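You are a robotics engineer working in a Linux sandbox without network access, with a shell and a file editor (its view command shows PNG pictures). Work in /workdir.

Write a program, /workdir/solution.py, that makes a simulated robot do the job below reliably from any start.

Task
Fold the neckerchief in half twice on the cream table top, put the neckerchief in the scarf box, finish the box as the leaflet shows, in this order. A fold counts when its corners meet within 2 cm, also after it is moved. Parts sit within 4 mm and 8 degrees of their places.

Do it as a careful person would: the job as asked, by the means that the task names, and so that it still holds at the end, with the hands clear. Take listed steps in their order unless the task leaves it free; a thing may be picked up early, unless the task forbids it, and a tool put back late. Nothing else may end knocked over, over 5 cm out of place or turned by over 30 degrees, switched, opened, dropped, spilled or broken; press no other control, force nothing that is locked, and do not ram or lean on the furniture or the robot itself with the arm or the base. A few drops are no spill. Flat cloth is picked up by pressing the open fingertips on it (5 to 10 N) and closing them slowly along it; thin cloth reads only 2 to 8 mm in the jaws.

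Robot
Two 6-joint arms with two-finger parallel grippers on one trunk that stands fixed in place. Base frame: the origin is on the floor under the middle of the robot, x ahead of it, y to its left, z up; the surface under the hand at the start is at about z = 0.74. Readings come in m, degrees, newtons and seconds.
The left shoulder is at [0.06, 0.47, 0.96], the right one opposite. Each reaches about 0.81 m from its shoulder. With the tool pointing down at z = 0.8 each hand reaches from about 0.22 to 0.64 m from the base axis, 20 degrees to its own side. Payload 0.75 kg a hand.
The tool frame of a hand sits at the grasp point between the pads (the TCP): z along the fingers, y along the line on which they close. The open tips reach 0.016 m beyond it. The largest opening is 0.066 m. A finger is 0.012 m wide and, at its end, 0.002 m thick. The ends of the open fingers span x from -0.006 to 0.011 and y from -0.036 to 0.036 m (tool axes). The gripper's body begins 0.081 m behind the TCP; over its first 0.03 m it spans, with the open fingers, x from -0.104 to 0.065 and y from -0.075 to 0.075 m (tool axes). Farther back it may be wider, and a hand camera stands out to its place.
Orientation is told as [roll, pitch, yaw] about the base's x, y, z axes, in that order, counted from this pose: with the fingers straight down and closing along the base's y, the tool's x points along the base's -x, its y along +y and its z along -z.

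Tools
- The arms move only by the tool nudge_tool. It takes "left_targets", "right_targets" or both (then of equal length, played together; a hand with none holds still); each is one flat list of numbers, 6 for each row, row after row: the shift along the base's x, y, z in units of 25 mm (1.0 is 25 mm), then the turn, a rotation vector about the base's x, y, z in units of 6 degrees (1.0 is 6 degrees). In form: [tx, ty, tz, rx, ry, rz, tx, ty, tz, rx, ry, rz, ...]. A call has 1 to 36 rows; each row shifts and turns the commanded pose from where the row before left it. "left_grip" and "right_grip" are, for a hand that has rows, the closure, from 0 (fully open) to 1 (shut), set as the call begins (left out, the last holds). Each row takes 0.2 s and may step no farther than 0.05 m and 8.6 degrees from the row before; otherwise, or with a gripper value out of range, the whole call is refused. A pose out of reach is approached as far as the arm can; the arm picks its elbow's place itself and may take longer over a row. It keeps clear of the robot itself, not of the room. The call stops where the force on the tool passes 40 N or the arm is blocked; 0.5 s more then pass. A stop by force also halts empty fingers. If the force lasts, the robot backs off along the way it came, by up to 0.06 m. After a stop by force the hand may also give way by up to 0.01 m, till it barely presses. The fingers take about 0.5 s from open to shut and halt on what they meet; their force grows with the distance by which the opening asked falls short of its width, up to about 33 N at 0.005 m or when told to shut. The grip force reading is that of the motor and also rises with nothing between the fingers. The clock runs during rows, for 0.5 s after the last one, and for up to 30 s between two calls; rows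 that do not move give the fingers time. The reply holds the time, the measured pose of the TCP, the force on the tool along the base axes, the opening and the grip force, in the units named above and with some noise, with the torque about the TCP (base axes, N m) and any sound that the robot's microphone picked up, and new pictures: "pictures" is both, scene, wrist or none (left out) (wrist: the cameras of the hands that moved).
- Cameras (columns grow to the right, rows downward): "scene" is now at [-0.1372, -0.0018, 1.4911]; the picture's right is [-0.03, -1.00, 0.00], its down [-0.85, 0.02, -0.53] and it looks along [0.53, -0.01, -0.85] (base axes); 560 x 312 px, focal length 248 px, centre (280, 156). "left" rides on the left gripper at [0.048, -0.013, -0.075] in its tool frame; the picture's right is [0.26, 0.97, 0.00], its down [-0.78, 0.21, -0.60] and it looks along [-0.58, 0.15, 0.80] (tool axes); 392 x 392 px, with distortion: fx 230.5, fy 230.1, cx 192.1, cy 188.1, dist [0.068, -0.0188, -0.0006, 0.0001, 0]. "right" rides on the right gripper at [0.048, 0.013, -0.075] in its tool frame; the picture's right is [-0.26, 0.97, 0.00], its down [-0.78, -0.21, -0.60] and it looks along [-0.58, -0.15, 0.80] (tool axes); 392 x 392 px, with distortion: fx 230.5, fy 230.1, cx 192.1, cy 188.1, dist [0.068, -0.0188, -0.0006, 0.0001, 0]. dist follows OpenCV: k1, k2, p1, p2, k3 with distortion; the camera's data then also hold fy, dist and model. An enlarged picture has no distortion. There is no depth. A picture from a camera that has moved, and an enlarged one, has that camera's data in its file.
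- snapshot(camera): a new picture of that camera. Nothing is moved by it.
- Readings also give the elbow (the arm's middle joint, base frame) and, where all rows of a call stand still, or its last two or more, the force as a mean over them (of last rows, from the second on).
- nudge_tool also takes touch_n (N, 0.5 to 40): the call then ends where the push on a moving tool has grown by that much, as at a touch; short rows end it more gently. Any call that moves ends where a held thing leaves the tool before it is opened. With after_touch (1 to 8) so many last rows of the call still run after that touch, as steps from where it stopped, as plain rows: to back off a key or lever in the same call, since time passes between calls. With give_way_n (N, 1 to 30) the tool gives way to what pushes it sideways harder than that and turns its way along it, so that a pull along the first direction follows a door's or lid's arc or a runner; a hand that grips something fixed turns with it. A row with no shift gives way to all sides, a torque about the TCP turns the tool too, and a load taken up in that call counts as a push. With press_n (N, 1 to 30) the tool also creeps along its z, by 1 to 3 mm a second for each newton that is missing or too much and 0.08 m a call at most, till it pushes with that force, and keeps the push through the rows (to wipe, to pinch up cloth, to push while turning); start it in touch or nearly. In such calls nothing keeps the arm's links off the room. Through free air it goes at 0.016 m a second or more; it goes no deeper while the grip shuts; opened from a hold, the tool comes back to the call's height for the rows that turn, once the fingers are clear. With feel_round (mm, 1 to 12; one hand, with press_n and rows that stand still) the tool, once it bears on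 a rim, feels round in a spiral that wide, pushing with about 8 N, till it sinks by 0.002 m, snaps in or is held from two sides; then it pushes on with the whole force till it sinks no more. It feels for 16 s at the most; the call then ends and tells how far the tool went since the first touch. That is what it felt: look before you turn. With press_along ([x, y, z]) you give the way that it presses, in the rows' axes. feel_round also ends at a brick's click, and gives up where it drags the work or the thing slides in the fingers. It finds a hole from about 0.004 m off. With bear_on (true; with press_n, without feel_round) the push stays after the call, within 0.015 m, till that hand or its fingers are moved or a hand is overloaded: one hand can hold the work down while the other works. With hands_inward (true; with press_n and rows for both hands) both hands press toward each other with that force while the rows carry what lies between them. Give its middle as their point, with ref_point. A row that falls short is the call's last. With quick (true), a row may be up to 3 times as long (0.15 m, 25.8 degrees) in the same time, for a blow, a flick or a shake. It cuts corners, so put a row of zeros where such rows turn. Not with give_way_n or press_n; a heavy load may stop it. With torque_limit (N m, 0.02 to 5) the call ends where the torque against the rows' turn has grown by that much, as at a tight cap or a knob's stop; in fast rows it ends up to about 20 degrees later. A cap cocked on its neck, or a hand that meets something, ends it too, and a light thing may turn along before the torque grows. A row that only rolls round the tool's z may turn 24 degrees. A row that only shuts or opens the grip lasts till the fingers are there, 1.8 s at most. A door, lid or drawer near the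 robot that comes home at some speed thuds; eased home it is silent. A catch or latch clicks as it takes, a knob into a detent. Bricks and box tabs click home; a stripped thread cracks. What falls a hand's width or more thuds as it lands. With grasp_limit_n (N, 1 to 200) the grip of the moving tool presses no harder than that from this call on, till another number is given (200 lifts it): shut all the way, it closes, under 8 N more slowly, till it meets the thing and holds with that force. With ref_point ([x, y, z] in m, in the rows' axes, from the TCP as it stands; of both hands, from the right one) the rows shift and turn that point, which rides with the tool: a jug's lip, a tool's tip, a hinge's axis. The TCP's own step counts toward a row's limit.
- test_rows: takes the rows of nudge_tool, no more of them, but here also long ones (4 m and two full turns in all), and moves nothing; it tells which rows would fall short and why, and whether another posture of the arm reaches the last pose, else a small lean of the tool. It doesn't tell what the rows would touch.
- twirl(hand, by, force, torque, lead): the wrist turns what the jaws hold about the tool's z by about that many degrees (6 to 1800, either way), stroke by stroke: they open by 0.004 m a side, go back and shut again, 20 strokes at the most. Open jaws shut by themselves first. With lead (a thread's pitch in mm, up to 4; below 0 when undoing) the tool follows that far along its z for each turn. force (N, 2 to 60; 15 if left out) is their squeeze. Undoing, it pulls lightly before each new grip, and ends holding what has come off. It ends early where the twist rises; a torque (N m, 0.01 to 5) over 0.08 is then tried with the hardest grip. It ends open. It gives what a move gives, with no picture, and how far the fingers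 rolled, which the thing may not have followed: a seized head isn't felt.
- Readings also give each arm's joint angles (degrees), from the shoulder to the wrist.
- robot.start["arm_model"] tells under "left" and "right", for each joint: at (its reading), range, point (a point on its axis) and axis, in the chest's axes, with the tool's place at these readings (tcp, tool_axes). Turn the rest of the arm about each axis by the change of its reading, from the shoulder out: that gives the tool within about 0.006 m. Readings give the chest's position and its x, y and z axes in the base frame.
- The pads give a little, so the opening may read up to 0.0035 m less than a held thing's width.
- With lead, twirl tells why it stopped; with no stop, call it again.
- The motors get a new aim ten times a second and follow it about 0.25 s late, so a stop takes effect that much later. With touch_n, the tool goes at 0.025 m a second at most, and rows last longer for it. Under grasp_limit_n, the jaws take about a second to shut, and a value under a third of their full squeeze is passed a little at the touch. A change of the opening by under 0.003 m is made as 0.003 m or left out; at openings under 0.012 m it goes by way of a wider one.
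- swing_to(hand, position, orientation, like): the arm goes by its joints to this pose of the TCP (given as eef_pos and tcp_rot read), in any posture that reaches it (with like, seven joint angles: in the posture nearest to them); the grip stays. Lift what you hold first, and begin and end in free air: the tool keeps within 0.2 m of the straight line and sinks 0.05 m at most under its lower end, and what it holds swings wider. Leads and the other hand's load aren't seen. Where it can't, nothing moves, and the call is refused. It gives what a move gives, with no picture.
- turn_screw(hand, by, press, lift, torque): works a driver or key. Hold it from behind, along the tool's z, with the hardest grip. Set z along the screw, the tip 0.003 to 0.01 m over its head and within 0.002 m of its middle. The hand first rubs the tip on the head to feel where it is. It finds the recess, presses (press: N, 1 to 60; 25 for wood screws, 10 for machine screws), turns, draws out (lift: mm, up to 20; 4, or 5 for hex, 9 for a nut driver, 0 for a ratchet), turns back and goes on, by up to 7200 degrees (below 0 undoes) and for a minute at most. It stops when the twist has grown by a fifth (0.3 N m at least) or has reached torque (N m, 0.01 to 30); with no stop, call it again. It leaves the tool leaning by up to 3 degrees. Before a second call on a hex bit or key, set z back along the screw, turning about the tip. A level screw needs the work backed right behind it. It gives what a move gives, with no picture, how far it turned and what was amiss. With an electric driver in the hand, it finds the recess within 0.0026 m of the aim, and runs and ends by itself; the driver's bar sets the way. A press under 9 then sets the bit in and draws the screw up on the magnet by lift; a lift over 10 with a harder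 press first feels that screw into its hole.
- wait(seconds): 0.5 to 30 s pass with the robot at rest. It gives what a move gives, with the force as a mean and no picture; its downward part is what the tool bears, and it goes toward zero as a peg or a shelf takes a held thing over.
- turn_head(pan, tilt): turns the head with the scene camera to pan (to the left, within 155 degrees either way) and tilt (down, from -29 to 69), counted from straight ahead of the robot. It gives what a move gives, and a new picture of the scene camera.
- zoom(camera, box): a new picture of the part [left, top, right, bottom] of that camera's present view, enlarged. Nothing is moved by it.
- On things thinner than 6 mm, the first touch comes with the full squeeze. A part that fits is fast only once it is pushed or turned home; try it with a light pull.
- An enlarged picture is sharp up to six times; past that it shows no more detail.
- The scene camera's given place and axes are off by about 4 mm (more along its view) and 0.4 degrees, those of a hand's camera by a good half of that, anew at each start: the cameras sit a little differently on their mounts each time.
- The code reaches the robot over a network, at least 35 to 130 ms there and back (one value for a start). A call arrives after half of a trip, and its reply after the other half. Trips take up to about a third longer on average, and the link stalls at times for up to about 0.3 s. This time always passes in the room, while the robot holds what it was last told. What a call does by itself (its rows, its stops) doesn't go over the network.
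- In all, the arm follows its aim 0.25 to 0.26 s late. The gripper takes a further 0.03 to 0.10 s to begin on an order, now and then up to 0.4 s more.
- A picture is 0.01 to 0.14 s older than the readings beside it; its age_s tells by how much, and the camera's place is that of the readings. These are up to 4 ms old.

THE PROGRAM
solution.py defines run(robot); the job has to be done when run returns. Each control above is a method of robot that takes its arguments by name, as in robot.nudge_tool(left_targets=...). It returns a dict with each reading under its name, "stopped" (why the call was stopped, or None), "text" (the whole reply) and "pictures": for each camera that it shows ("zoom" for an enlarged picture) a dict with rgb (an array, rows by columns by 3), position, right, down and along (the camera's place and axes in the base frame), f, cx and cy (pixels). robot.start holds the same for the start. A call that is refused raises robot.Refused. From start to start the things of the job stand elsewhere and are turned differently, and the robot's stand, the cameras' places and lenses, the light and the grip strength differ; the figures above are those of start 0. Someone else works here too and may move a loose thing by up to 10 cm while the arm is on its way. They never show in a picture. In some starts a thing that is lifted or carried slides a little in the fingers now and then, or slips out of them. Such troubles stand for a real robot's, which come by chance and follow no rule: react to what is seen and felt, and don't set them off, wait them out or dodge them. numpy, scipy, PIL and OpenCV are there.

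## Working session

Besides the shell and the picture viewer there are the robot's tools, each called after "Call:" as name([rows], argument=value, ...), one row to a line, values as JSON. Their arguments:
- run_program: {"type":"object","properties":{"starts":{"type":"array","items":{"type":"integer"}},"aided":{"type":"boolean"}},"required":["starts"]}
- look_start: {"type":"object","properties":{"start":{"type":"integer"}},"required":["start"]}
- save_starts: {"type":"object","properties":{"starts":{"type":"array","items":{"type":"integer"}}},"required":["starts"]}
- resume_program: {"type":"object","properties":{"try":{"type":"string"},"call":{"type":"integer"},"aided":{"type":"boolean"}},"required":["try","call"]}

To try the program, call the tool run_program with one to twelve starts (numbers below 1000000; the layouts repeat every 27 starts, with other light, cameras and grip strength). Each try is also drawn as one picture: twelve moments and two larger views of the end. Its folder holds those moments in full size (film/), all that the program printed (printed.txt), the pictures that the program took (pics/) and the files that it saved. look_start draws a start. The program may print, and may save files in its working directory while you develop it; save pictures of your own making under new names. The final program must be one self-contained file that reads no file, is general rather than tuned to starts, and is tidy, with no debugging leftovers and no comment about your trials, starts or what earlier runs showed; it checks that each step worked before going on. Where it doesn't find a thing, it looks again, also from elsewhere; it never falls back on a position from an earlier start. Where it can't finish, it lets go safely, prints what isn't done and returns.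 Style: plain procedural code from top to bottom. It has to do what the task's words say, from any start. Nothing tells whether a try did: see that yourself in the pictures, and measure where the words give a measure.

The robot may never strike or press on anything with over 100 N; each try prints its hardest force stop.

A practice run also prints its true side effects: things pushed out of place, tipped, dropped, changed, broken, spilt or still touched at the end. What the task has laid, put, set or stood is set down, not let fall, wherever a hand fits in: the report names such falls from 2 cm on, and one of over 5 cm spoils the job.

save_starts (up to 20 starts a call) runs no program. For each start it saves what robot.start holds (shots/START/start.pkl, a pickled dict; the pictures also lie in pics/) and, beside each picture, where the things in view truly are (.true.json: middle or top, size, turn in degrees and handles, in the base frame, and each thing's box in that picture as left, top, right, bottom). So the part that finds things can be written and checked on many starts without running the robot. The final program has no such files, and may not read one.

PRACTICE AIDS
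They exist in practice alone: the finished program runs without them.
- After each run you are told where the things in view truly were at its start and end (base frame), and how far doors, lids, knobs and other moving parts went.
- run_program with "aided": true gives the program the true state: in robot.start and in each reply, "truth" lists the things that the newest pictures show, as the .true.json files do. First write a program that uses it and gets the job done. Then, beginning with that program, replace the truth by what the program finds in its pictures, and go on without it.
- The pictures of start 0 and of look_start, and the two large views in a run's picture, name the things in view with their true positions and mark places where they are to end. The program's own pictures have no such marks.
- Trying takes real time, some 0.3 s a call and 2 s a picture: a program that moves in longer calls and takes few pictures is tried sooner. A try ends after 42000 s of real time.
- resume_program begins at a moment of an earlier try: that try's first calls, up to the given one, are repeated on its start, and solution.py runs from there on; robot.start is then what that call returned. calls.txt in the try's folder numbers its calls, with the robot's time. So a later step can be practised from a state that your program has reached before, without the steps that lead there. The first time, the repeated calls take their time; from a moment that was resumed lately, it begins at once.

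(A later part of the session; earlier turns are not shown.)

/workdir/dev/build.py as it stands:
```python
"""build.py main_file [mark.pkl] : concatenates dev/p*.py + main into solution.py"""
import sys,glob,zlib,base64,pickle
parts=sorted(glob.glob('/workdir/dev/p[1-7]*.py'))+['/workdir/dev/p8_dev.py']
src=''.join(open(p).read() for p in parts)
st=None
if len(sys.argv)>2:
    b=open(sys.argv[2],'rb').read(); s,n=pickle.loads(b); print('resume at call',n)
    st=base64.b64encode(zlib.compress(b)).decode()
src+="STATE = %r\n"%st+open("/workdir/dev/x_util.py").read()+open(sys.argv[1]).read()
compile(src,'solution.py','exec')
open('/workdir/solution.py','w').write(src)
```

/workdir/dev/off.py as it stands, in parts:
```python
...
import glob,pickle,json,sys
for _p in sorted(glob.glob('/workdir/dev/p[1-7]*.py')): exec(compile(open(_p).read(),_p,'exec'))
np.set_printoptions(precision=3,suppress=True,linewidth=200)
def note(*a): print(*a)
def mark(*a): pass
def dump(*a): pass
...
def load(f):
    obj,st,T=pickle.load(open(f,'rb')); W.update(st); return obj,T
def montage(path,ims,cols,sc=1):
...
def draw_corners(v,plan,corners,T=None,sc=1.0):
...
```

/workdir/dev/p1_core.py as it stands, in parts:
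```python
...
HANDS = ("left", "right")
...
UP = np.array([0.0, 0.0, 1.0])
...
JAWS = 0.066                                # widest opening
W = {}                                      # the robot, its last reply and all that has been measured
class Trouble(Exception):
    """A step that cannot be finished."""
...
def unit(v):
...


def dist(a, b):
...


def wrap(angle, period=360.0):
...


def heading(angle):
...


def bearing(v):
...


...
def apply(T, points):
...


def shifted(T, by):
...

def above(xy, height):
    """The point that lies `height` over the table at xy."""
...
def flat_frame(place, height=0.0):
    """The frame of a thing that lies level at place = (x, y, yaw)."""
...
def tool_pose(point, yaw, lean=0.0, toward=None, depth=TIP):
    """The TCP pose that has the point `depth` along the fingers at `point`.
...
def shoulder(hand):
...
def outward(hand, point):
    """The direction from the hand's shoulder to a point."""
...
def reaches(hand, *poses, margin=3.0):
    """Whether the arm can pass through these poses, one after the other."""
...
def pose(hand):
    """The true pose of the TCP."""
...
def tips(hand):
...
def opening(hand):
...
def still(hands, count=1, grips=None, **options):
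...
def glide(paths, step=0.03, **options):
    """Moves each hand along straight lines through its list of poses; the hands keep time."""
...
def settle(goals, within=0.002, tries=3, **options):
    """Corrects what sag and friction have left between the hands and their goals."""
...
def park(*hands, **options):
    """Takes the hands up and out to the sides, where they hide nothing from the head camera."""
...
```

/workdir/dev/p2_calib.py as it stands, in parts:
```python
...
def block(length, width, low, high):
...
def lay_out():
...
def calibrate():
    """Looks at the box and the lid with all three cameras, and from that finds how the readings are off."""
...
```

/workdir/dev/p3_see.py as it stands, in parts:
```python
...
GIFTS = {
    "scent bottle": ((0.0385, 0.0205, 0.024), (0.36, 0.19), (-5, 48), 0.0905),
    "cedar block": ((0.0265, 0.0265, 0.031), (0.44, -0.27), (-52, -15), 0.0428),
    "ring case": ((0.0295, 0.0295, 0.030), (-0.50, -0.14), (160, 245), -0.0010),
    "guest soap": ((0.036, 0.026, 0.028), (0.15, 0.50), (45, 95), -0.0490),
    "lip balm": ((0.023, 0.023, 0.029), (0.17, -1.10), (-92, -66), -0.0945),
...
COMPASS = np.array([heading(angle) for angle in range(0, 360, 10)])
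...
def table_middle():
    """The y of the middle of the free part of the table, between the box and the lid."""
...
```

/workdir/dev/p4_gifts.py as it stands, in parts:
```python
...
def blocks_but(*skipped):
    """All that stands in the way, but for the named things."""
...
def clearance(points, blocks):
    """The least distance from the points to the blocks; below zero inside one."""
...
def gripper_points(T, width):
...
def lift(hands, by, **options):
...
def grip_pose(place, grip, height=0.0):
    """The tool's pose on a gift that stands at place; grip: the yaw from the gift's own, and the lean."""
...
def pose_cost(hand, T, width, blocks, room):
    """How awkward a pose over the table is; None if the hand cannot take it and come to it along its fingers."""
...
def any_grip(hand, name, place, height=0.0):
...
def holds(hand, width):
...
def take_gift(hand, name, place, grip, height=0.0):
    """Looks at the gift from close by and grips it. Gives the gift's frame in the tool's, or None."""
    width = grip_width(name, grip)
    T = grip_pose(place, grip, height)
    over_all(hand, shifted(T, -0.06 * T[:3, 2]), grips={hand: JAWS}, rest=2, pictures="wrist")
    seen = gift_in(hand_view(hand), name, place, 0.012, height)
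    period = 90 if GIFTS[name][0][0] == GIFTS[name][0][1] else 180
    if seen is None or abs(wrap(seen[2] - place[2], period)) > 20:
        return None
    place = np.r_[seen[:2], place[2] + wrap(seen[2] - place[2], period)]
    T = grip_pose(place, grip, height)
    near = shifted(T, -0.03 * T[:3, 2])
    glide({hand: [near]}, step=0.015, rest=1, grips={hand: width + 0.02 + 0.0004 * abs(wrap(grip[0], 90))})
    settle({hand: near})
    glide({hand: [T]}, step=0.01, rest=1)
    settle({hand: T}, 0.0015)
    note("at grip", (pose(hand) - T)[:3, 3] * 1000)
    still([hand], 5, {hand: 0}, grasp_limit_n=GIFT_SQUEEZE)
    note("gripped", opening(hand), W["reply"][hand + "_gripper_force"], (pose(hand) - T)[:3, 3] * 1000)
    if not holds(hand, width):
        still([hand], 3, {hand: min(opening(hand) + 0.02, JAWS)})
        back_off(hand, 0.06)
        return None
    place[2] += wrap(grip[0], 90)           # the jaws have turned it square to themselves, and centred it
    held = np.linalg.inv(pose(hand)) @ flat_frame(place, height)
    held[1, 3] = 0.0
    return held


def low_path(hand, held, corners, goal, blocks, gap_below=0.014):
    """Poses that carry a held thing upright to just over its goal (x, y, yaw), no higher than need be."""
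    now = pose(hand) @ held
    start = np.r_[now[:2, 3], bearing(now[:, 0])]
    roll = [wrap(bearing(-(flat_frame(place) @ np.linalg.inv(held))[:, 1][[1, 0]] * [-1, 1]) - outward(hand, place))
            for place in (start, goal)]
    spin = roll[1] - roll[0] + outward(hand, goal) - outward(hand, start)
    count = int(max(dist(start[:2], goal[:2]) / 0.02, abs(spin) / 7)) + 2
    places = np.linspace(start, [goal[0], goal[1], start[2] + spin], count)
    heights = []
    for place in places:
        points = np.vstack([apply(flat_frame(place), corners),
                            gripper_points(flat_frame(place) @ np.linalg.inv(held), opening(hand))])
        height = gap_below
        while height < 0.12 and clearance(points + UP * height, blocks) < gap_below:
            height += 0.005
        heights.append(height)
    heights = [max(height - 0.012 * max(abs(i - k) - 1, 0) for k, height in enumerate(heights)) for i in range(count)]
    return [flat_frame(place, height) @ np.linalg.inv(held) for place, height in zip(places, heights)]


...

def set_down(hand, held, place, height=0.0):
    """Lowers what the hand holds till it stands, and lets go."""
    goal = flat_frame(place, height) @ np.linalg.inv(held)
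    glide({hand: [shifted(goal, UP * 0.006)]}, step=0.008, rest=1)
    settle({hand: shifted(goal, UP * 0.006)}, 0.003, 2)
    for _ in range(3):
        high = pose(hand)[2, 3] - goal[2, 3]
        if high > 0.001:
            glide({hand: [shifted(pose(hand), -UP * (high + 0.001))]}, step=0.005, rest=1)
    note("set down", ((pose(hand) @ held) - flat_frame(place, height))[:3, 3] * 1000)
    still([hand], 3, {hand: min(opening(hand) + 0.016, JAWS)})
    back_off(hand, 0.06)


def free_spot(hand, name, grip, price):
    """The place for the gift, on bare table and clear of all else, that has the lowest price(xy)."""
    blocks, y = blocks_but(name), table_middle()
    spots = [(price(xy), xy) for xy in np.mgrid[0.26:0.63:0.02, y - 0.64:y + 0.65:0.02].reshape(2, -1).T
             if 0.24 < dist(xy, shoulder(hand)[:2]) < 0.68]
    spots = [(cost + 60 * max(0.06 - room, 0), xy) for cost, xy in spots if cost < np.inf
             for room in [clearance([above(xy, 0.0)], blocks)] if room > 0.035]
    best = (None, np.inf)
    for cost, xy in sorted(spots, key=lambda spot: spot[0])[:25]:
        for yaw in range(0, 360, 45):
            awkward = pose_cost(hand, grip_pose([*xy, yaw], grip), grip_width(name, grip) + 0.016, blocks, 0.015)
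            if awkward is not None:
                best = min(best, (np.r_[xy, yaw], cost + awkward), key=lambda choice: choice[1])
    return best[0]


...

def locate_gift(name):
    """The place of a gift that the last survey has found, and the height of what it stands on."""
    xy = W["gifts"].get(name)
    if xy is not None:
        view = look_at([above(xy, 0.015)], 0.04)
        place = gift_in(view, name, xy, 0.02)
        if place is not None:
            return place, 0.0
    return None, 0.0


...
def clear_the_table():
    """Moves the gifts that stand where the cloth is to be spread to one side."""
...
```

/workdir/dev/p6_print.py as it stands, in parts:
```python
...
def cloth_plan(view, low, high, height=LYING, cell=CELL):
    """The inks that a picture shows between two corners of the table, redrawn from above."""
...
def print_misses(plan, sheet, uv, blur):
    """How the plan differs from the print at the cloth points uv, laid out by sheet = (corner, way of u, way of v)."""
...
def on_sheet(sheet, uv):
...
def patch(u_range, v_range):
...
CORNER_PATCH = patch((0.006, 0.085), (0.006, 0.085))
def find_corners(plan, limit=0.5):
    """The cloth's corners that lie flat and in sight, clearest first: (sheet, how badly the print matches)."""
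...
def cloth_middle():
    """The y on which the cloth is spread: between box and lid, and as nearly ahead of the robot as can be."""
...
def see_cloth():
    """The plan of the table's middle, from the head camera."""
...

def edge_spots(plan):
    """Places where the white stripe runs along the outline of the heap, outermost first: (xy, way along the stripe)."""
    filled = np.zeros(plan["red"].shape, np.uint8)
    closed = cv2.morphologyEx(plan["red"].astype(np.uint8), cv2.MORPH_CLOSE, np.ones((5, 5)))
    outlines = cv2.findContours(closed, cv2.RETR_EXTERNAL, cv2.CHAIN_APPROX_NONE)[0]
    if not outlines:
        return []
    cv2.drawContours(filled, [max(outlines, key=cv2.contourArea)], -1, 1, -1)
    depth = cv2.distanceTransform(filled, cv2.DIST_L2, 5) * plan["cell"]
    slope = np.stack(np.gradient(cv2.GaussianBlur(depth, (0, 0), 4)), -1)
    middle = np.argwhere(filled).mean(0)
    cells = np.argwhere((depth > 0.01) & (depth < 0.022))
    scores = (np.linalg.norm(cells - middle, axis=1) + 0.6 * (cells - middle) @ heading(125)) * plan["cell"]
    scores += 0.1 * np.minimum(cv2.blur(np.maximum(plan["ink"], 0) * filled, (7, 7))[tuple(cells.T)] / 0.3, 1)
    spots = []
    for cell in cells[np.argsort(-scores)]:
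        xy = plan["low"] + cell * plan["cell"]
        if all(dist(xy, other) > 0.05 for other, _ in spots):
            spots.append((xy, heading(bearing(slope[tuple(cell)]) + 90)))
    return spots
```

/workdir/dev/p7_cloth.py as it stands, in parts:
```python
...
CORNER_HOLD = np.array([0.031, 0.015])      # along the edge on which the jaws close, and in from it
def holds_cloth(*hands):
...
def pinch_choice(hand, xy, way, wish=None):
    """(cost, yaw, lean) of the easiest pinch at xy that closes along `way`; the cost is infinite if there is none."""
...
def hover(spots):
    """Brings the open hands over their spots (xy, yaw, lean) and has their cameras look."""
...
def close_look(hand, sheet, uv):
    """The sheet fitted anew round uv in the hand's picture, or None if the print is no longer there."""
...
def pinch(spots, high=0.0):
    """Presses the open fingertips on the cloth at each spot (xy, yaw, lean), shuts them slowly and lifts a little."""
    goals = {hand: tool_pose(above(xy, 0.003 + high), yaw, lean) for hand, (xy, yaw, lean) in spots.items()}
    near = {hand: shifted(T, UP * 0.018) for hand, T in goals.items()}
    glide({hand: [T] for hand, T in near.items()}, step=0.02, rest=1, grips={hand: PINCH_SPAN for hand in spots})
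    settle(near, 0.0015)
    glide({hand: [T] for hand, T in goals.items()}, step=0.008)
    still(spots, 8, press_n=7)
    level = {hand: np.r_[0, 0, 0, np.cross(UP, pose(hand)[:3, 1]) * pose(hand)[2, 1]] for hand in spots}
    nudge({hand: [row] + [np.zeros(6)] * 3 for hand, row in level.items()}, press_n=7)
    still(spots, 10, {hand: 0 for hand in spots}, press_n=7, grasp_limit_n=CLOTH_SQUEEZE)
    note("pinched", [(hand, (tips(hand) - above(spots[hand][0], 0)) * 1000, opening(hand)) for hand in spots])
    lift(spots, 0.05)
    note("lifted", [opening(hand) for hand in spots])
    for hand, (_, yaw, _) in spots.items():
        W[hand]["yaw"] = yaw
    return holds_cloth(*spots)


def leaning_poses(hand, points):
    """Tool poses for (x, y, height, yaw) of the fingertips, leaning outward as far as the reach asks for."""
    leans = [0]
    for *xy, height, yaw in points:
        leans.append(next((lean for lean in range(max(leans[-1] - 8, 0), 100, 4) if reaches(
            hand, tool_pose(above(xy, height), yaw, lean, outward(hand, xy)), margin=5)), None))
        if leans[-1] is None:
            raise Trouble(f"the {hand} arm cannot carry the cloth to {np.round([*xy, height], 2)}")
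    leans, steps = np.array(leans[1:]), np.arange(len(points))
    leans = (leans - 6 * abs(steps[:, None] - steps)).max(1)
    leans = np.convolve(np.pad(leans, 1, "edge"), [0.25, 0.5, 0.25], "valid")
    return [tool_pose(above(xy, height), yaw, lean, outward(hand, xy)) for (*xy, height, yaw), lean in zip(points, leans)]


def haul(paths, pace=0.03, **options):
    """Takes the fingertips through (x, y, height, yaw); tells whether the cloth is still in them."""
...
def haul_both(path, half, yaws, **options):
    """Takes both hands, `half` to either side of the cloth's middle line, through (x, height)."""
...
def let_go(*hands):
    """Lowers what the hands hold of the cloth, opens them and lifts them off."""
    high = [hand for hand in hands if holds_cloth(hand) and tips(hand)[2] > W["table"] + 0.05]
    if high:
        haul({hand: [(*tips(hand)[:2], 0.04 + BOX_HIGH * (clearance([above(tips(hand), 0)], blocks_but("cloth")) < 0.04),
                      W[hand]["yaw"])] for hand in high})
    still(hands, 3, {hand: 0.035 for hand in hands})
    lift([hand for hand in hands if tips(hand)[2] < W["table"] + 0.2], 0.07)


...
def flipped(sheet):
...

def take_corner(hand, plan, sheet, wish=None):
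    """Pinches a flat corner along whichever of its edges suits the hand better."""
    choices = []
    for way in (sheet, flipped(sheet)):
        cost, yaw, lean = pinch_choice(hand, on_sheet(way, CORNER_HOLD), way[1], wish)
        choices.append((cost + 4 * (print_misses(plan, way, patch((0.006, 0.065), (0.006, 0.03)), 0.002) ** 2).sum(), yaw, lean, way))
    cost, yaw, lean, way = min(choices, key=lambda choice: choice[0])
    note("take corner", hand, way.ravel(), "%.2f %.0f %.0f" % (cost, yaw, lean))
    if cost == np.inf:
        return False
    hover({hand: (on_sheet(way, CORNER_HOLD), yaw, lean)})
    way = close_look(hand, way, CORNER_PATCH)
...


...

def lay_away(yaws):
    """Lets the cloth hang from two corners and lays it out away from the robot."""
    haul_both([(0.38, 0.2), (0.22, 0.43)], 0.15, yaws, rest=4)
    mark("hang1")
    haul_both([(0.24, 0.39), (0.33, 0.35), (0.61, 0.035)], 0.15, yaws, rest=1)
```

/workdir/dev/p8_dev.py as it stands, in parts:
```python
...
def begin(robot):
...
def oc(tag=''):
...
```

```bash
cd /workdir; for s in 0 4 23; do echo == $s; sed -n '/MARK clear/,$p' runs/045_start$s/log.txt | cut -c1-200 | head -32; done; for s in 9 12; do echo == $s; tail -14 runs/045_start$s/log.txt | cut -c1-170; done; python3 tmp/multi.py 045 4 .75
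```

```text
== 0
122 #74 MARK clear 74
122 #76 edge spot {'left': (array([0.401, 0.085]), -38.17988967895508, np.int64(0))}
143 #85 pinched [('left', array([ 0.838, -7.222,  0.725]), 0.0022)]
145 #86 lifted [0.002]
145 #87 !! nudge_tool None ['left hand out of reach, approached as far as the arm can: row 21 (row 21: the arm is stretched; short by 0.012 m and 2.0 degrees)']
154 #89 corners [(array([ 0.372, -0.003]), 0.14)]
154 #89 take corner right [ 0.372 -0.003 -0.616  0.754  0.844  0.476] 1.09 39 0
162 #90 close look right [-7.355  6.151] 0.12
176 #98 pinched [('right', array([5.632, 9.58 , 3.726]), 0.002)]
178 #99 lifted [0.002]
178 #100 edge [ 0.431  0.304  0.888  0.34   0.236  0.741  0.356 -0.001  0.744  0.437  0.201  0.741] 0.23
178 #101 MARK PC 101
187 #104 corners [(array([0.345, 0.015]), 0.02)]
192 #107 take corner left [ 0.345  0.015  0.634  0.757  0.712 -0.69 ] 0.27 -40 0
194 #108 close look left [-0.796 -0.433] 0.01
208 #115 pinched [('left', array([ 7.852, -3.035,  1.137]), 0.0022)]
209 #116 lifted [0.0022]
209 #117 corners [ 0.548  0.182  0.743  0.362  0.036  0.751  0.529 -0.179  0.811  0.399  0.072  0.744] 0.31
215 #119 MARK hang1 119
229 #125 pass1 [ 0.351  0.193  0.741  0.599  0.167  0.742  0.595 -0.186  0.742  0.299 -0.179  0.744] 0.79
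229 #126 MARK pass1 126
== 4
167 #99 MARK clear 99
167 #101 edge spot {'left': (array([0.379, 0.242]), -63.45737838745118, np.int64(0))}
187 #110 pinched [('left', array([ 3.164, -2.717,  1.281]), 0.0022)]
189 #111 lifted [0.0022]
200 #114 corners [(array([ 0.356, -0.028]), 0.18)]
200 #114 take corner right [ 0.356 -0.028  0.949  0.114 -0.003  0.995] 0.80 97 0
207 #115 close look right [-1.333  1.383] 0.20
222 #123 pinched [('right', array([8.054, 5.665, 1.142]), 0.0026)]
224 #124 lifted [0.0023]
224 #125 edge [ 0.407  0.298  0.904  0.388  0.173  0.743  0.384 -0.037  0.761  0.351  0.155  0.741] 0.24
224 #126 MARK PC 126
224 #127 !! nudge_tool None ['right hand out of reach, approached as far as the arm can: row 16 (row 16: joint 5 at its end (1 is at the shoulder); short by 0.01 m and 0.0 degrees)']
232 #129 corners []
241 #132 corners []
241 #133 corners [ 0.541  0.266  0.796  0.394  0.104  0.741  0.549 -0.12   0.847  0.356  0.039  0.741] 0.35
253 #141 edge spot {'left': (array([0.542, 0.248]), -76.62477111816406, np.int64(0))}
272 #148 pinched [('left', array([ 7.636, -1.72 ,  0.893]), 0.0035)]
274 #149 lifted [0.0034]
274 #150 !! nudge_tool None ['left hand out of reach, approached as far as the arm can: row 10 (row 10: the arm is stretched; short by 0.01 m and 1.0 degrees)']
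285 #152 corners []
297 #155 corners [(array([0.588, 0.364]), 0.08), (array([0.352, 0.252]), 0.13), (array([0.556, 0.344]), 0.19)]
297 #155 take corner right [ 0.588  0.364 -0.791  0.629 -0.864 -0.494] inf 0 0
297 #156 edge [0.403 0.268 0.962 0.362 0.243 0.744 0.387 0.051 0.742 0.345 0.176 0.759] 0.2
313 #164 edge spot {'left': (array([0.508, 0.284]), 0.7230224609375, np.int64(0))}
329 #170 pinched [('left', array([ 6.257, -2.221,  0.652]), 0.0032)]
331 #171 lifted [0.002]
331 #172 !! nudge_tool None ['left hand out of reach, approached as far as the arm can: row 14 (row 14: joint 5 at its end (1 is at the shoulder); short by 0.01 m and 1.0 degrees)']
344 #175 corners []
357 #178 corners []
374 #182 corners []
374 #183 edge [0.409 0.238 0.744 0.423 0.291 0.758 0.415 0.289 0.741 0.404 0.274 0.741] 0.1
== 23
77 #50 MARK clear 50
77 #52 edge spot {'left': (array([0.373, 0.077]), -61.26575469970704, np.int64(0))}
98 #60 pinched [('left', array([ 0.721, -2.963, -0.245]), 0.0023)]
99 #61 lifted [0.0022]
99 #62 !! nudge_tool None ['left hand out of reach, approached as far as the arm can: row 21 (row 21: the arm is stretched; short by 0.006 m and 1.0 degrees)']
109 #64 corners []
121 #67 corners [(array([0.309, 0.162]), 0.36), (array([0.55 , 0.291]), 0.41)]
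121 #67 take corner right [ 0.309  0.162  0.959 -0.269  0.46   0.818] 3.19 74 36
130 #68 close look right [-14.253  18.834] 0.38
130 #69 edge [0.395 0.269 0.931 0.313 0.165 0.748 0.353 0.079 0.741 0.329 0.221 0.769] 0.19
130 #70 EXC Traceback (most recent call last):
  File "solution.py", line 1666, in run
    let_go(*HANDS)
    ~~~~~~^^^^^^^^
  File "solution.py", line 1510, in let_go
    W[hand]["yaw"])] for hand in high})
    ~~~~~~~^^^^^^^
KeyError: 'yaw'

== 9
461 #238 gripped 0.0313 15.9 [-0.789  1.947  0.026]
470 #246 gift_in lip balm scene [ 0.654 -0.067 -1.298] 0.56
470 #246 move right lip balm [ 0.654 -0.067 -1.298] (45, 48) [ 0.6   -0.404 90.   ]
483 #248 gift_in lip balm right [ 0.651 -0.066  0.451] 0.44
489 #253 at grip [-0.676 -0.605 -3.204]
492 #254 gripped 0.0311 13.0 [-0.992 -0.57  -3.198]
495 #256 EXC Traceback (most recent call last):
  File "solution.py", line 1658, in run
    clear_the_table(); mark('clear')
    ~~~~~~~~~~~~~~~^^
  File "solution.py", line 1011, in clear_the_table
    raise Trouble("the table could not be cleared for the cloth")
<run_path>.Trouble: the table could not be cleared for the cloth

== 12
192 #107 gripped 0.0253 12.8 [ 2.727 -1.702 -1.281]
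194 #109 EXC ^^^^^^^^^^^^^^^^^^^^^^^^^^^^^^^^^^^^^
              3 * dist(xy, place[:2]) + 20 * max(dist(xy, shoulder(hand)[:2]) - 0.53, 0), height)
              ^^^^^^^^^^^^^^^^^^^^^^^^^^^^^^^^^^^^^^^^^^^^^^^^^^^^^^^^^^^^^^^^^^^^^^^^^^^^^^^^^^^
  File "solution.py", line 978, in move_gift
    if held is not None and carry_gift(hand, name, held, goal):
                            ~~~~~~~~~~^^^^^^^^^^^^^^^^^^^^^^^^
  File "solution.py", line 933, in carry_gift
    glide({hand: poses}, step=0.021, rest=1)
    ~~~~~^^^^^^^^^^^^^^^^^^^^^^^^^^^^^^^^^^^
  File "solution.py", line 264, in glide
    raise Trouble(f"the {hand} arm cannot follow its path")
<run_path>.Trouble: the right arm cannot follow its path
```

View /workdir/tmp/a.png

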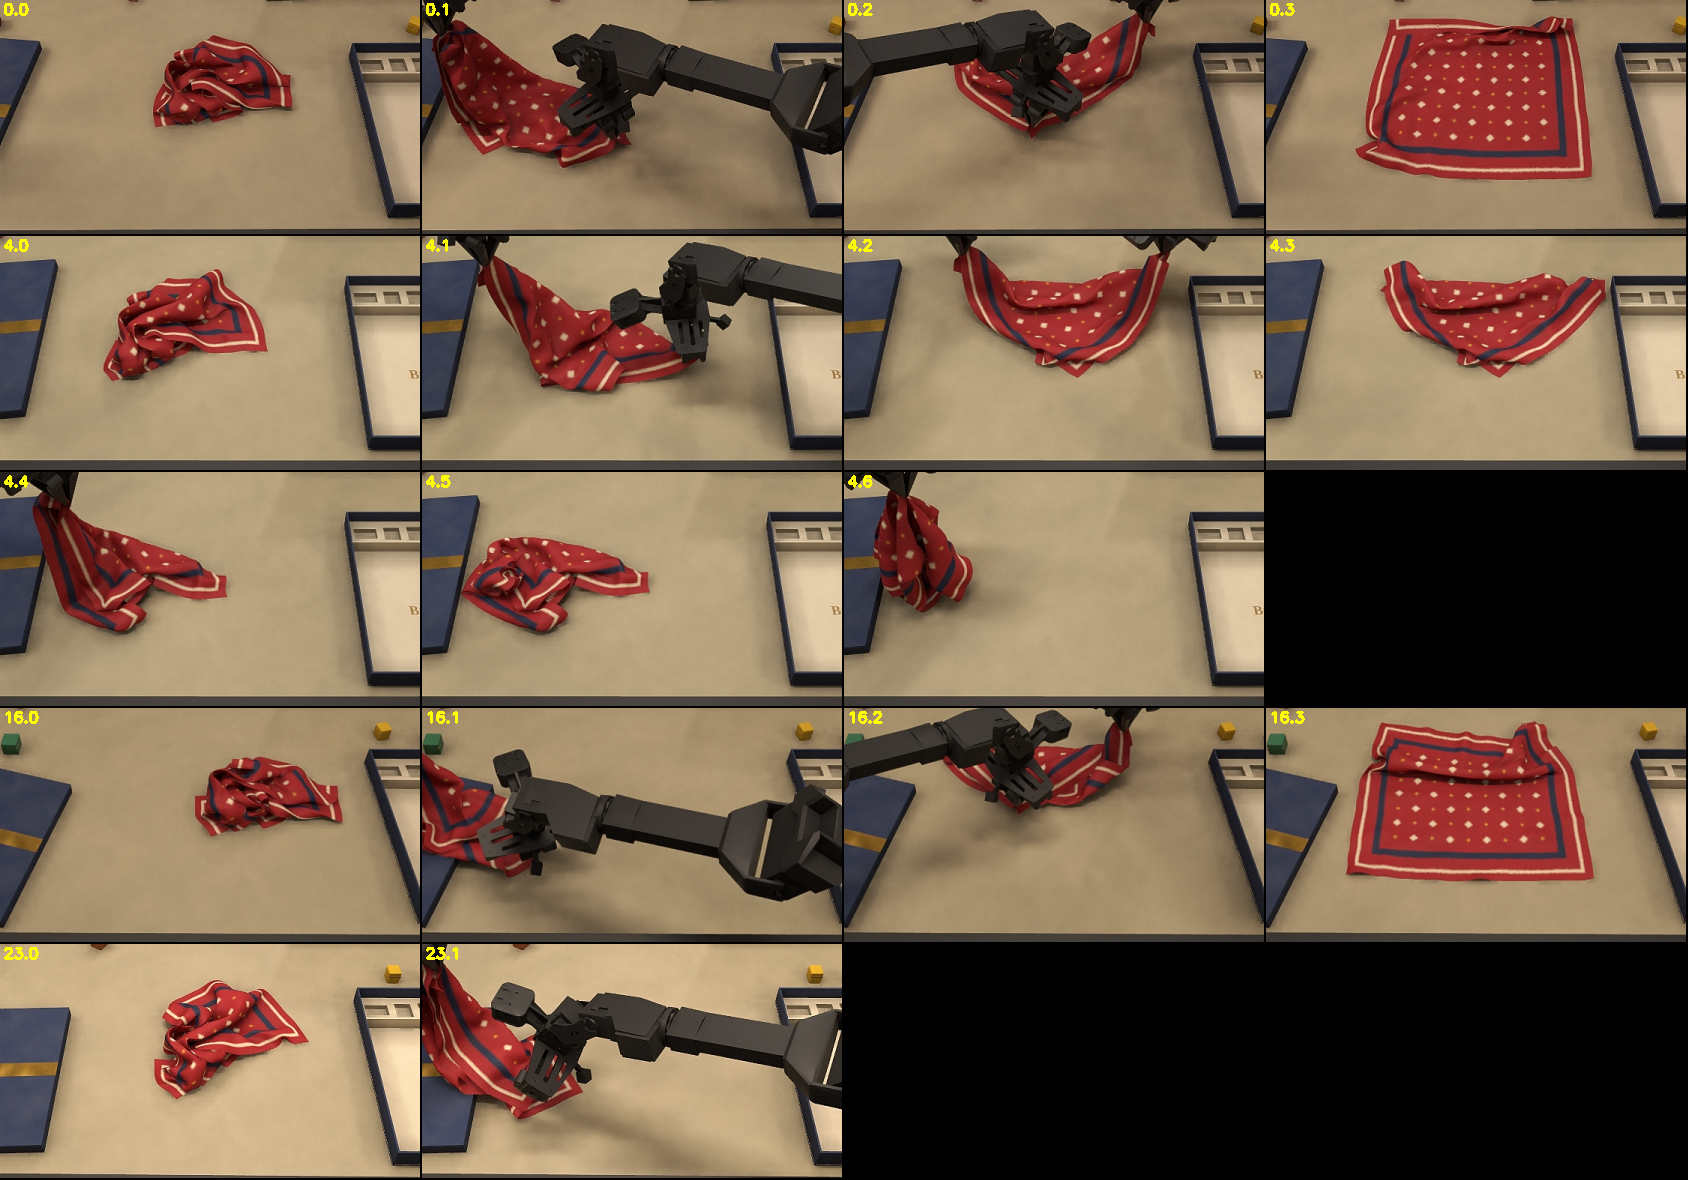

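```bash
cd /workdir; python3 - <<'E'
def sub(path,pairs):
    s=open(path).read()
    for a,b in pairs:
        if isinstance(a,tuple):
            i=s.index(a[0]); j=s.index(a[1],i) if a[1] else len(s); s=s[:i]+b+s[j:]
        else:
            assert a in s,a; s=s.replace(a,b)
    open(path,'w').write(s)
open('dev/ed.py','w').write('''def sub(path,pairs):
    path='/workdir/dev/'+path; s=open(path).read()
    for a,b in pairs:
        if isinstance(a,tuple):
            i=s.index(a[0]); j=s.index(a[1],i) if a[1] else len(s); s=s[:i]+b+s[j:]
        else:
            assert a in s,a; s=s.replace(a,b)
    open(path,'w').write(s)
''')
sub('dev/p4_gifts.py',[
('''    if not holds(hand, width):
        still([hand], 3, {hand: min(opening(hand) + 0.02, JAWS)})''','''    askew = abs(wrap(grip[0], 90)) > 20 and width < opening(hand) < np.hypot(*GIFTS[name][0][:2])
    if not holds(hand, width) and not askew:
        still([hand], 3, {hand: min(opening(hand) + 0.02, JAWS)})'''),
('''    place[2] += wrap(grip[0], 90)           # the jaws have turned it square to themselves, and centred it
''','''    if holds(hand, width):                  # the jaws have turned it square to themselves, and centred it
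        place[2] += wrap(grip[0], 90)
'''),
(("def low_path(","def set_down("),'''def low_path(hand, name, held, now, goal):
    """Poses that carry a gift upright from the frame `now` to just over its goal (x, y, yaw), no higher than need be."""
    size, blocks = GIFTS[name][0], blocks_but(name)
    start = np.r_[now[:2, 3], bearing(now[:, 0])]
    roll = [wrap(bearing(np.cross((flat_frame(place) @ np.linalg.inv(held))[:3, 1], UP)) - outward(hand, place))
            for place in (start, goal)]
    spin = roll[1] - roll[0] + outward(hand, goal) - outward(hand, start)
    count = int(max(dist(start[:2], goal[:2]) / 0.02, abs(spin) / 7)) + 2
    places = np.linspace(start, [goal[0], goal[1], start[2] + spin], count)
    heights = []
    for place in places:
        points = np.vstack([apply(flat_frame(place), block(*size[:2], 0, 0.01)),
                            gripper_points(flat_frame(place) @ np.linalg.inv(held), size[0])])
        height = 0.014
        while height < 0.12 and clearance(points + UP * height, blocks) < 0.014:
            height += 0.005
        heights.append(height)
    heights = [max(height - 0.012 * max(abs(i - k) - 1, 0) for k, height in enumerate(heights)) for i in range(count)]
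    return [flat_frame(place, height) @ np.linalg.inv(held) for place, height in zip(places, heights)]


def carry_gift(hand, name, held, goal):
    """Carries the gift to just over its goal; False if it has left the fingers."""
    path = low_path(hand, name, held, pose(hand) @ held, goal)
    for poses in (path[:1], path[1:]):
        glide({hand: poses}, step=0.021, rest=1)
        settle({hand: poses[-1]}, 0.005, 1)
        if opening(hand) < GIFTS[name][0][1] - 0.006:
            return False
    return True


'''),
(("def free_spot(","def locate_gift("),'''def free_spot(hand, name, place, grip, price):
    """The place on bare table, clear of all else, to which the hand can carry the gift at the lowest price(xy)."""
    blocks, y = blocks_but(name), table_middle()
    spots = [(price(xy), xy) for xy in np.mgrid[0.26:0.63:0.02, y - 0.6:y + 0.61:0.02].reshape(2, -1).T
             if 0.24 < dist(xy, shoulder(hand)[:2]) < 0.68]
    spots = [(cost + 60 * max(0.06 - room, 0), xy) for cost, xy in spots if cost < np.inf
             for room in [clearance([above(xy, 0.0)], blocks)] if room > 0.035]
    square = np.r_[place[:2], place[2] + wrap(grip[0], 90)]
    held = np.linalg.inv(grip_pose(place, grip)) @ flat_frame(square)
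    choices = []
    for cost, xy in sorted(spots, key=lambda spot: spot[0])[:40]:
        for yaw in range(0, 360, 45):
            awkward = pose_cost(hand, flat_frame([*xy, yaw]) @ np.linalg.inv(held), GIFTS[name][0][0] + 0.016, blocks, 0.015)
            if awkward is not None:
                choices.append((cost + awkward, (*xy, yaw)))
    for _, goal in sorted(choices)[:60]:
        if reaches(hand, *low_path(hand, name, held, flat_frame(square), goal), margin=1.0):
            return np.array(goal)
    return None


def move_gift(hand, name, place, price, height=0.0):
    """Moves a gift to a free spot of the table."""
    grip = any_grip(hand, name, place, height)[0]
    goal = None if grip is None else free_spot(hand, name, place, grip, price)
    note("move", hand, name, place, grip, goal)
    if goal is None:
        raise Trouble(f"the {name} cannot be reached")
    held = take_gift(hand, name, place, grip, height)
    if held is not None and carry_gift(hand, name, held, goal):
        set_down(hand, held, goal)


''')])
sub('dev/p6_print.py',[
(("def edge_spots(",None),'''def cloth_outline(plan):
    """The outline of the largest piece of cloth in the plan, as cells and as a filled mask."""
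    filled = np.zeros(plan["red"].shape, np.uint8)
    closed = cv2.morphologyEx(plan["red"].astype(np.uint8), cv2.MORPH_CLOSE, np.ones((5, 5)))
    outlines = cv2.findContours(closed, cv2.RETR_EXTERNAL, cv2.CHAIN_APPROX_NONE)[0]
    if not outlines or max(map(cv2.contourArea, outlines)) * plan["cell"] ** 2 < 0.002:
        raise Trouble("the neckerchief is not in sight")
    outline = max(outlines, key=cv2.contourArea)
    return outline[:, 0, ::-1], cv2.drawContours(filled, [outline], -1, 1, -1)


def edge_spots(plan, way):
    """Places where the white stripe runs along the cloth's outline, farthest in this way first: (xy, way of the stripe)."""
    filled = cloth_outline(plan)[1]
    depth = cv2.distanceTransform(filled, cv2.DIST_L2, 5) * plan["cell"]
    cells = np.argwhere((depth > 0.011) & (depth < 0.021))
    white = np.maximum(plan["ink"], 0) * (depth > 0.004)
    steps = np.linspace(-0.022, 0.022, 12)[:, None] / plan["cell"]
    ways = COMPASS[:18]
    lines = [np.moveaxis(cells[:, None] + steps * along, -1, 0) for along in ways]
    stripe = np.array([map_coordinates(white, line, order=1).mean(1) for line in lines])
    on_cloth = np.array([np.minimum(map_coordinates(depth, line, order=1).min(1) / 0.006, 1) for line in lines])
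    scores = 0.05 * np.minimum(stripe / 0.6, 1) + 0.03 * on_cloth + cells @ way * plan["cell"]
    spots = []
    for k in np.argsort(-scores.max(0)):
        xy = plan["low"] + cells[k] * plan["cell"]
        if len(spots) < 8 and all(dist(xy, other) > 0.03 for other, _ in spots):
            spots.append((xy, ways[scores[:, k].argmax()]))
    return spots
''')])
sub('dev/p7_cloth.py',[
('''    settle(near, 0.0015)
''','''    settle(near, 0.0015)
    note("near", [(tips(hand) - above(spots[hand][0], 0)) * 1000 for hand in spots])
'''),
('''    still(spots, 8, press_n=7)
''','''    note("down", [(tips(hand) - above(spots[hand][0], 0)) * 1000 for hand in spots])
    still(spots, 8, press_n=7)
    note("pressed", [(tips(hand) - above(spots[hand][0], 0)) * 1000 for hand in spots])
'''),
('''        leans.append(next((lean for lean in range(max(leans[-1] - 8, 0), 100, 4) if reaches(
            hand, tool_pose(above(xy, height), yaw, lean, outward(hand, xy)), margin=5)), None))
''','''        out = outward(hand, xy)             # the motors' aim lies above and beyond the sagging hand
        poses = ((lean, tool_pose(above(xy, height), yaw, lean, out)) for lean in range(max(leans[-1] - 8, 0), 110, 4))
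        leans.append(next((lean for lean, T in poses if reaches(hand, T, shifted(T, np.r_[0.012 * heading(out), 0.025]), margin=5)), None))
'''),
('''    high = [hand for hand in hands if holds_cloth(hand) and tips(hand)[2] > W["table"] + 0.05]
''','''    high = [hand for hand in hands if holds_cloth(hand) and opening(hand) < 0.02 and tips(hand)[2] > W["table"] + 0.05]
'''),
('''    lift([hand for hand in hands if tips(hand)[2] < W["table"] + 0.2], 0.07)
''','''    glide({hand: [shifted(pose(hand), -0.07 * pose(hand)[:3, 2])] for hand in hands}, step=0.015)
'''),
(("def take_corner(","def lay_away("),'''def corner_grip(hand, plan, sheet):
    """The pinch (xy, yaw, lean) at a flat corner, along whichever edge suits the hand better, and the sheet along that edge."""
    choices = []
    for way in (sheet, flipped(sheet)):
        cost, yaw, lean = pinch_choice(hand, on_sheet(way, CORNER_HOLD), way[1])
        choices.append((cost + 4 * (print_misses(plan, way, patch((0.006, 0.065), (0.006, 0.03)), 0.002) ** 2).sum(), yaw, lean, way))
    cost, yaw, lean, way = min(choices, key=lambda choice: choice[0])
    return (on_sheet(way, CORNER_HOLD), yaw, lean) if cost < np.inf else None, way


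def edge_grips(hand, plan, way):
    """Pinches (xy, yaw, lean) that the hand can make on the cloth's edge, farthest in this way first."""
    spots = [(xy, *pinch_choice(hand, xy, along)) for xy, along in edge_spots(plan, way)]
    return [(xy, yaw, lean) for xy, cost, yaw, lean in spots if cost < 2.8]


def take_tip(hand, way):
    """Pinches the corner that trails the hanging cloth in this way. Gives where it lay, or None."""
    for attempt in range(3):
        park(hand)
        plan = see_cloth()
        outline = plan["low"] + cloth_outline(plan)[0] * plan["cell"]
        last = (outline @ way).max()
        corners = [sheet for sheet, _ in find_corners(plan, 0.42) if sheet[0] @ way > last - 0.04]
        spot, sheet = corner_grip(hand, plan, corners[0]) if corners and attempt == 0 else (None, None)
        if spot is not None:
            hover({hand: spot})
            sheet = close_look(hand, sheet, CORNER_PATCH)
            spot = spot if sheet is None else (on_sheet(sheet, CORNER_HOLD), *spot[1:])
        else:
            spots = [spot for spot in edge_grips(hand, plan, way) if spot[0] @ way > last - 0.08]
            if not spots:
                return None
            spot = spots[attempt // 2 % len(spots)]
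            hover({hand: spot})
        dump("tip", (plan["view"], corners, spot))
        note("tip", hand, len(corners), spot)
        if pinch({hand: spot}):
            return spot[0]
    return None


def hang_by_two_corners(attempt):
    """From any heap: gets a corner into each hand, two that are neighbours. Gives the hands' yaws, or None.

    Hung from a point of its edge, the cloth ends in a corner; hung from that point and that corner, in the next one.
    """
    y = cloth_middle()
    spots = edge_grips("left", see_cloth(), heading(125))
    if not spots:
        return None
    hover({"left": spots[attempt % len(spots)]})
    if not pinch({"left": spots[attempt % len(spots)]}, 0.005):
        return None
    end = np.array([0.62, y + 0.25])
    if not haul({"left": [(*tips("left")[:2], 0.3, W["left"]["yaw"]), (0.27, -0.06, 0.55, -66)]}, rest=4):
        return None
    if not haul({"left": [(0.3, -0.035, 0.53, -60), (*end, 0.08, -25)]}, rest=1):
        return None
    way = unit([0.27, -0.06] - end)
    tip = take_tip("right", way)
    if tip is None:
        return None
    mark("PC")
    half = 0.47 * (dist(end, tip) + 0.02)
    yaws = {"left": -45, "right": W["right"]["yaw"] + 90 - bearing(-way)}
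    if not haul_both([(0.42, 0.2), (0.24, 0.42)], half, yaws, rest=4) or not haul_both([(0.28, 0.35), (0.58, 0.08)], half, yaws):
        return None
    let_go("left")
    if take_tip("left", heading(180)) is None or not holds_cloth("right"):
        return None
    return {"left": W["left"]["yaw"] - 45, "right": yaws["right"]}


'''),
(("def lay_away(",None),'''def lay_away(yaws):
    """Lets the cloth hang from two corners and lays it out away from the robot."""
    haul_both([(0.4, 0.2), (0.2, 0.43)], 0.15, yaws, rest=4)
    mark("hang1")
    haul_both([(0.21, 0.39), (0.29, 0.35), (0.63, 0.035)], 0.15, yaws, rest=1)
''')])
E
cat > dev/m_x.py <<'E'
def run(robot):
    V=[]
    try:
        if begin(robot): calibrate(); mark('cal')
        lay_out(); note('middle',W['middle'],cloth_middle())
        clear_the_table(); mark('clear')
        for attempt in range(3):
            park(*HANDS)
            yaws=hang_by_two_corners(attempt); oc('corners')
            if yaws: lay_away(yaws); let_go(*HANDS); park(*HANDS); oc('pass1'); V.append(see_cloth()['view']); mark('pass1'); break
            let_go(*HANDS)
    except Exception as e:
        import traceback; note('EXC',traceback.format_exc()[-700:])
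    dump('x',V)
E
python3 dev/build.py dev/m_x.py; cat > tmp/t1.py <<'E'
import sys,time; sys.path.insert(0,'/workdir/dev')
from off import *
st,n=pickle.load(open('runs/038_start3/mark_clear.pkl','rb')); W.update(st); lay_out()
P=leaning_poses('left',list(np.linspace((.38,.05,.3,-50),(0.27, -0.06, 0.55, -66),10))+list(np.linspace((0.3, -0.035, 0.53, -60), (0.62, 0.25, 0.08, -25),22)))
print([round(np.degrees(np.arccos(-T[2,2]))) for T in P],reaches('left',*P,margin=0))
ims=[]
for s,k,way in ((0,0,125),(4,0,125),(16,0,125),(23,0,125),(4,2,180),(4,4,-90),(4,5,-90),(4,6,-90)):
    V,T=load(glob.glob(f'runs/045_start{s}/*_x.pkl')[0]); v=V[k]; plan=cloth_plan(v,(.2,cloth_middle()-.3),(.68,cloth_middle()+.3))
    t=time.time(); sp=edge_spots(plan,heading(way)); 
    ims.append(draw_corners(v,plan,[(np.array([xy-.022*a,a*.63,a*0]),i) for i,(xy,a) in enumerate(sp[:3])]))
print(time.time()-t); montage('tmp/a.png',ims,4)
E
python3 tmp/t1.py
```

```text
[12, 16, 22, 28, 34, 40, 46, 52, 58, 61, 58, 52, 48, 44, 38, 32, 28, 24, 20, 17, 15, 12, 9, 8, 7, 5, 4, 4, 4, 4, 5, 7] True
0.029267549514770508
```

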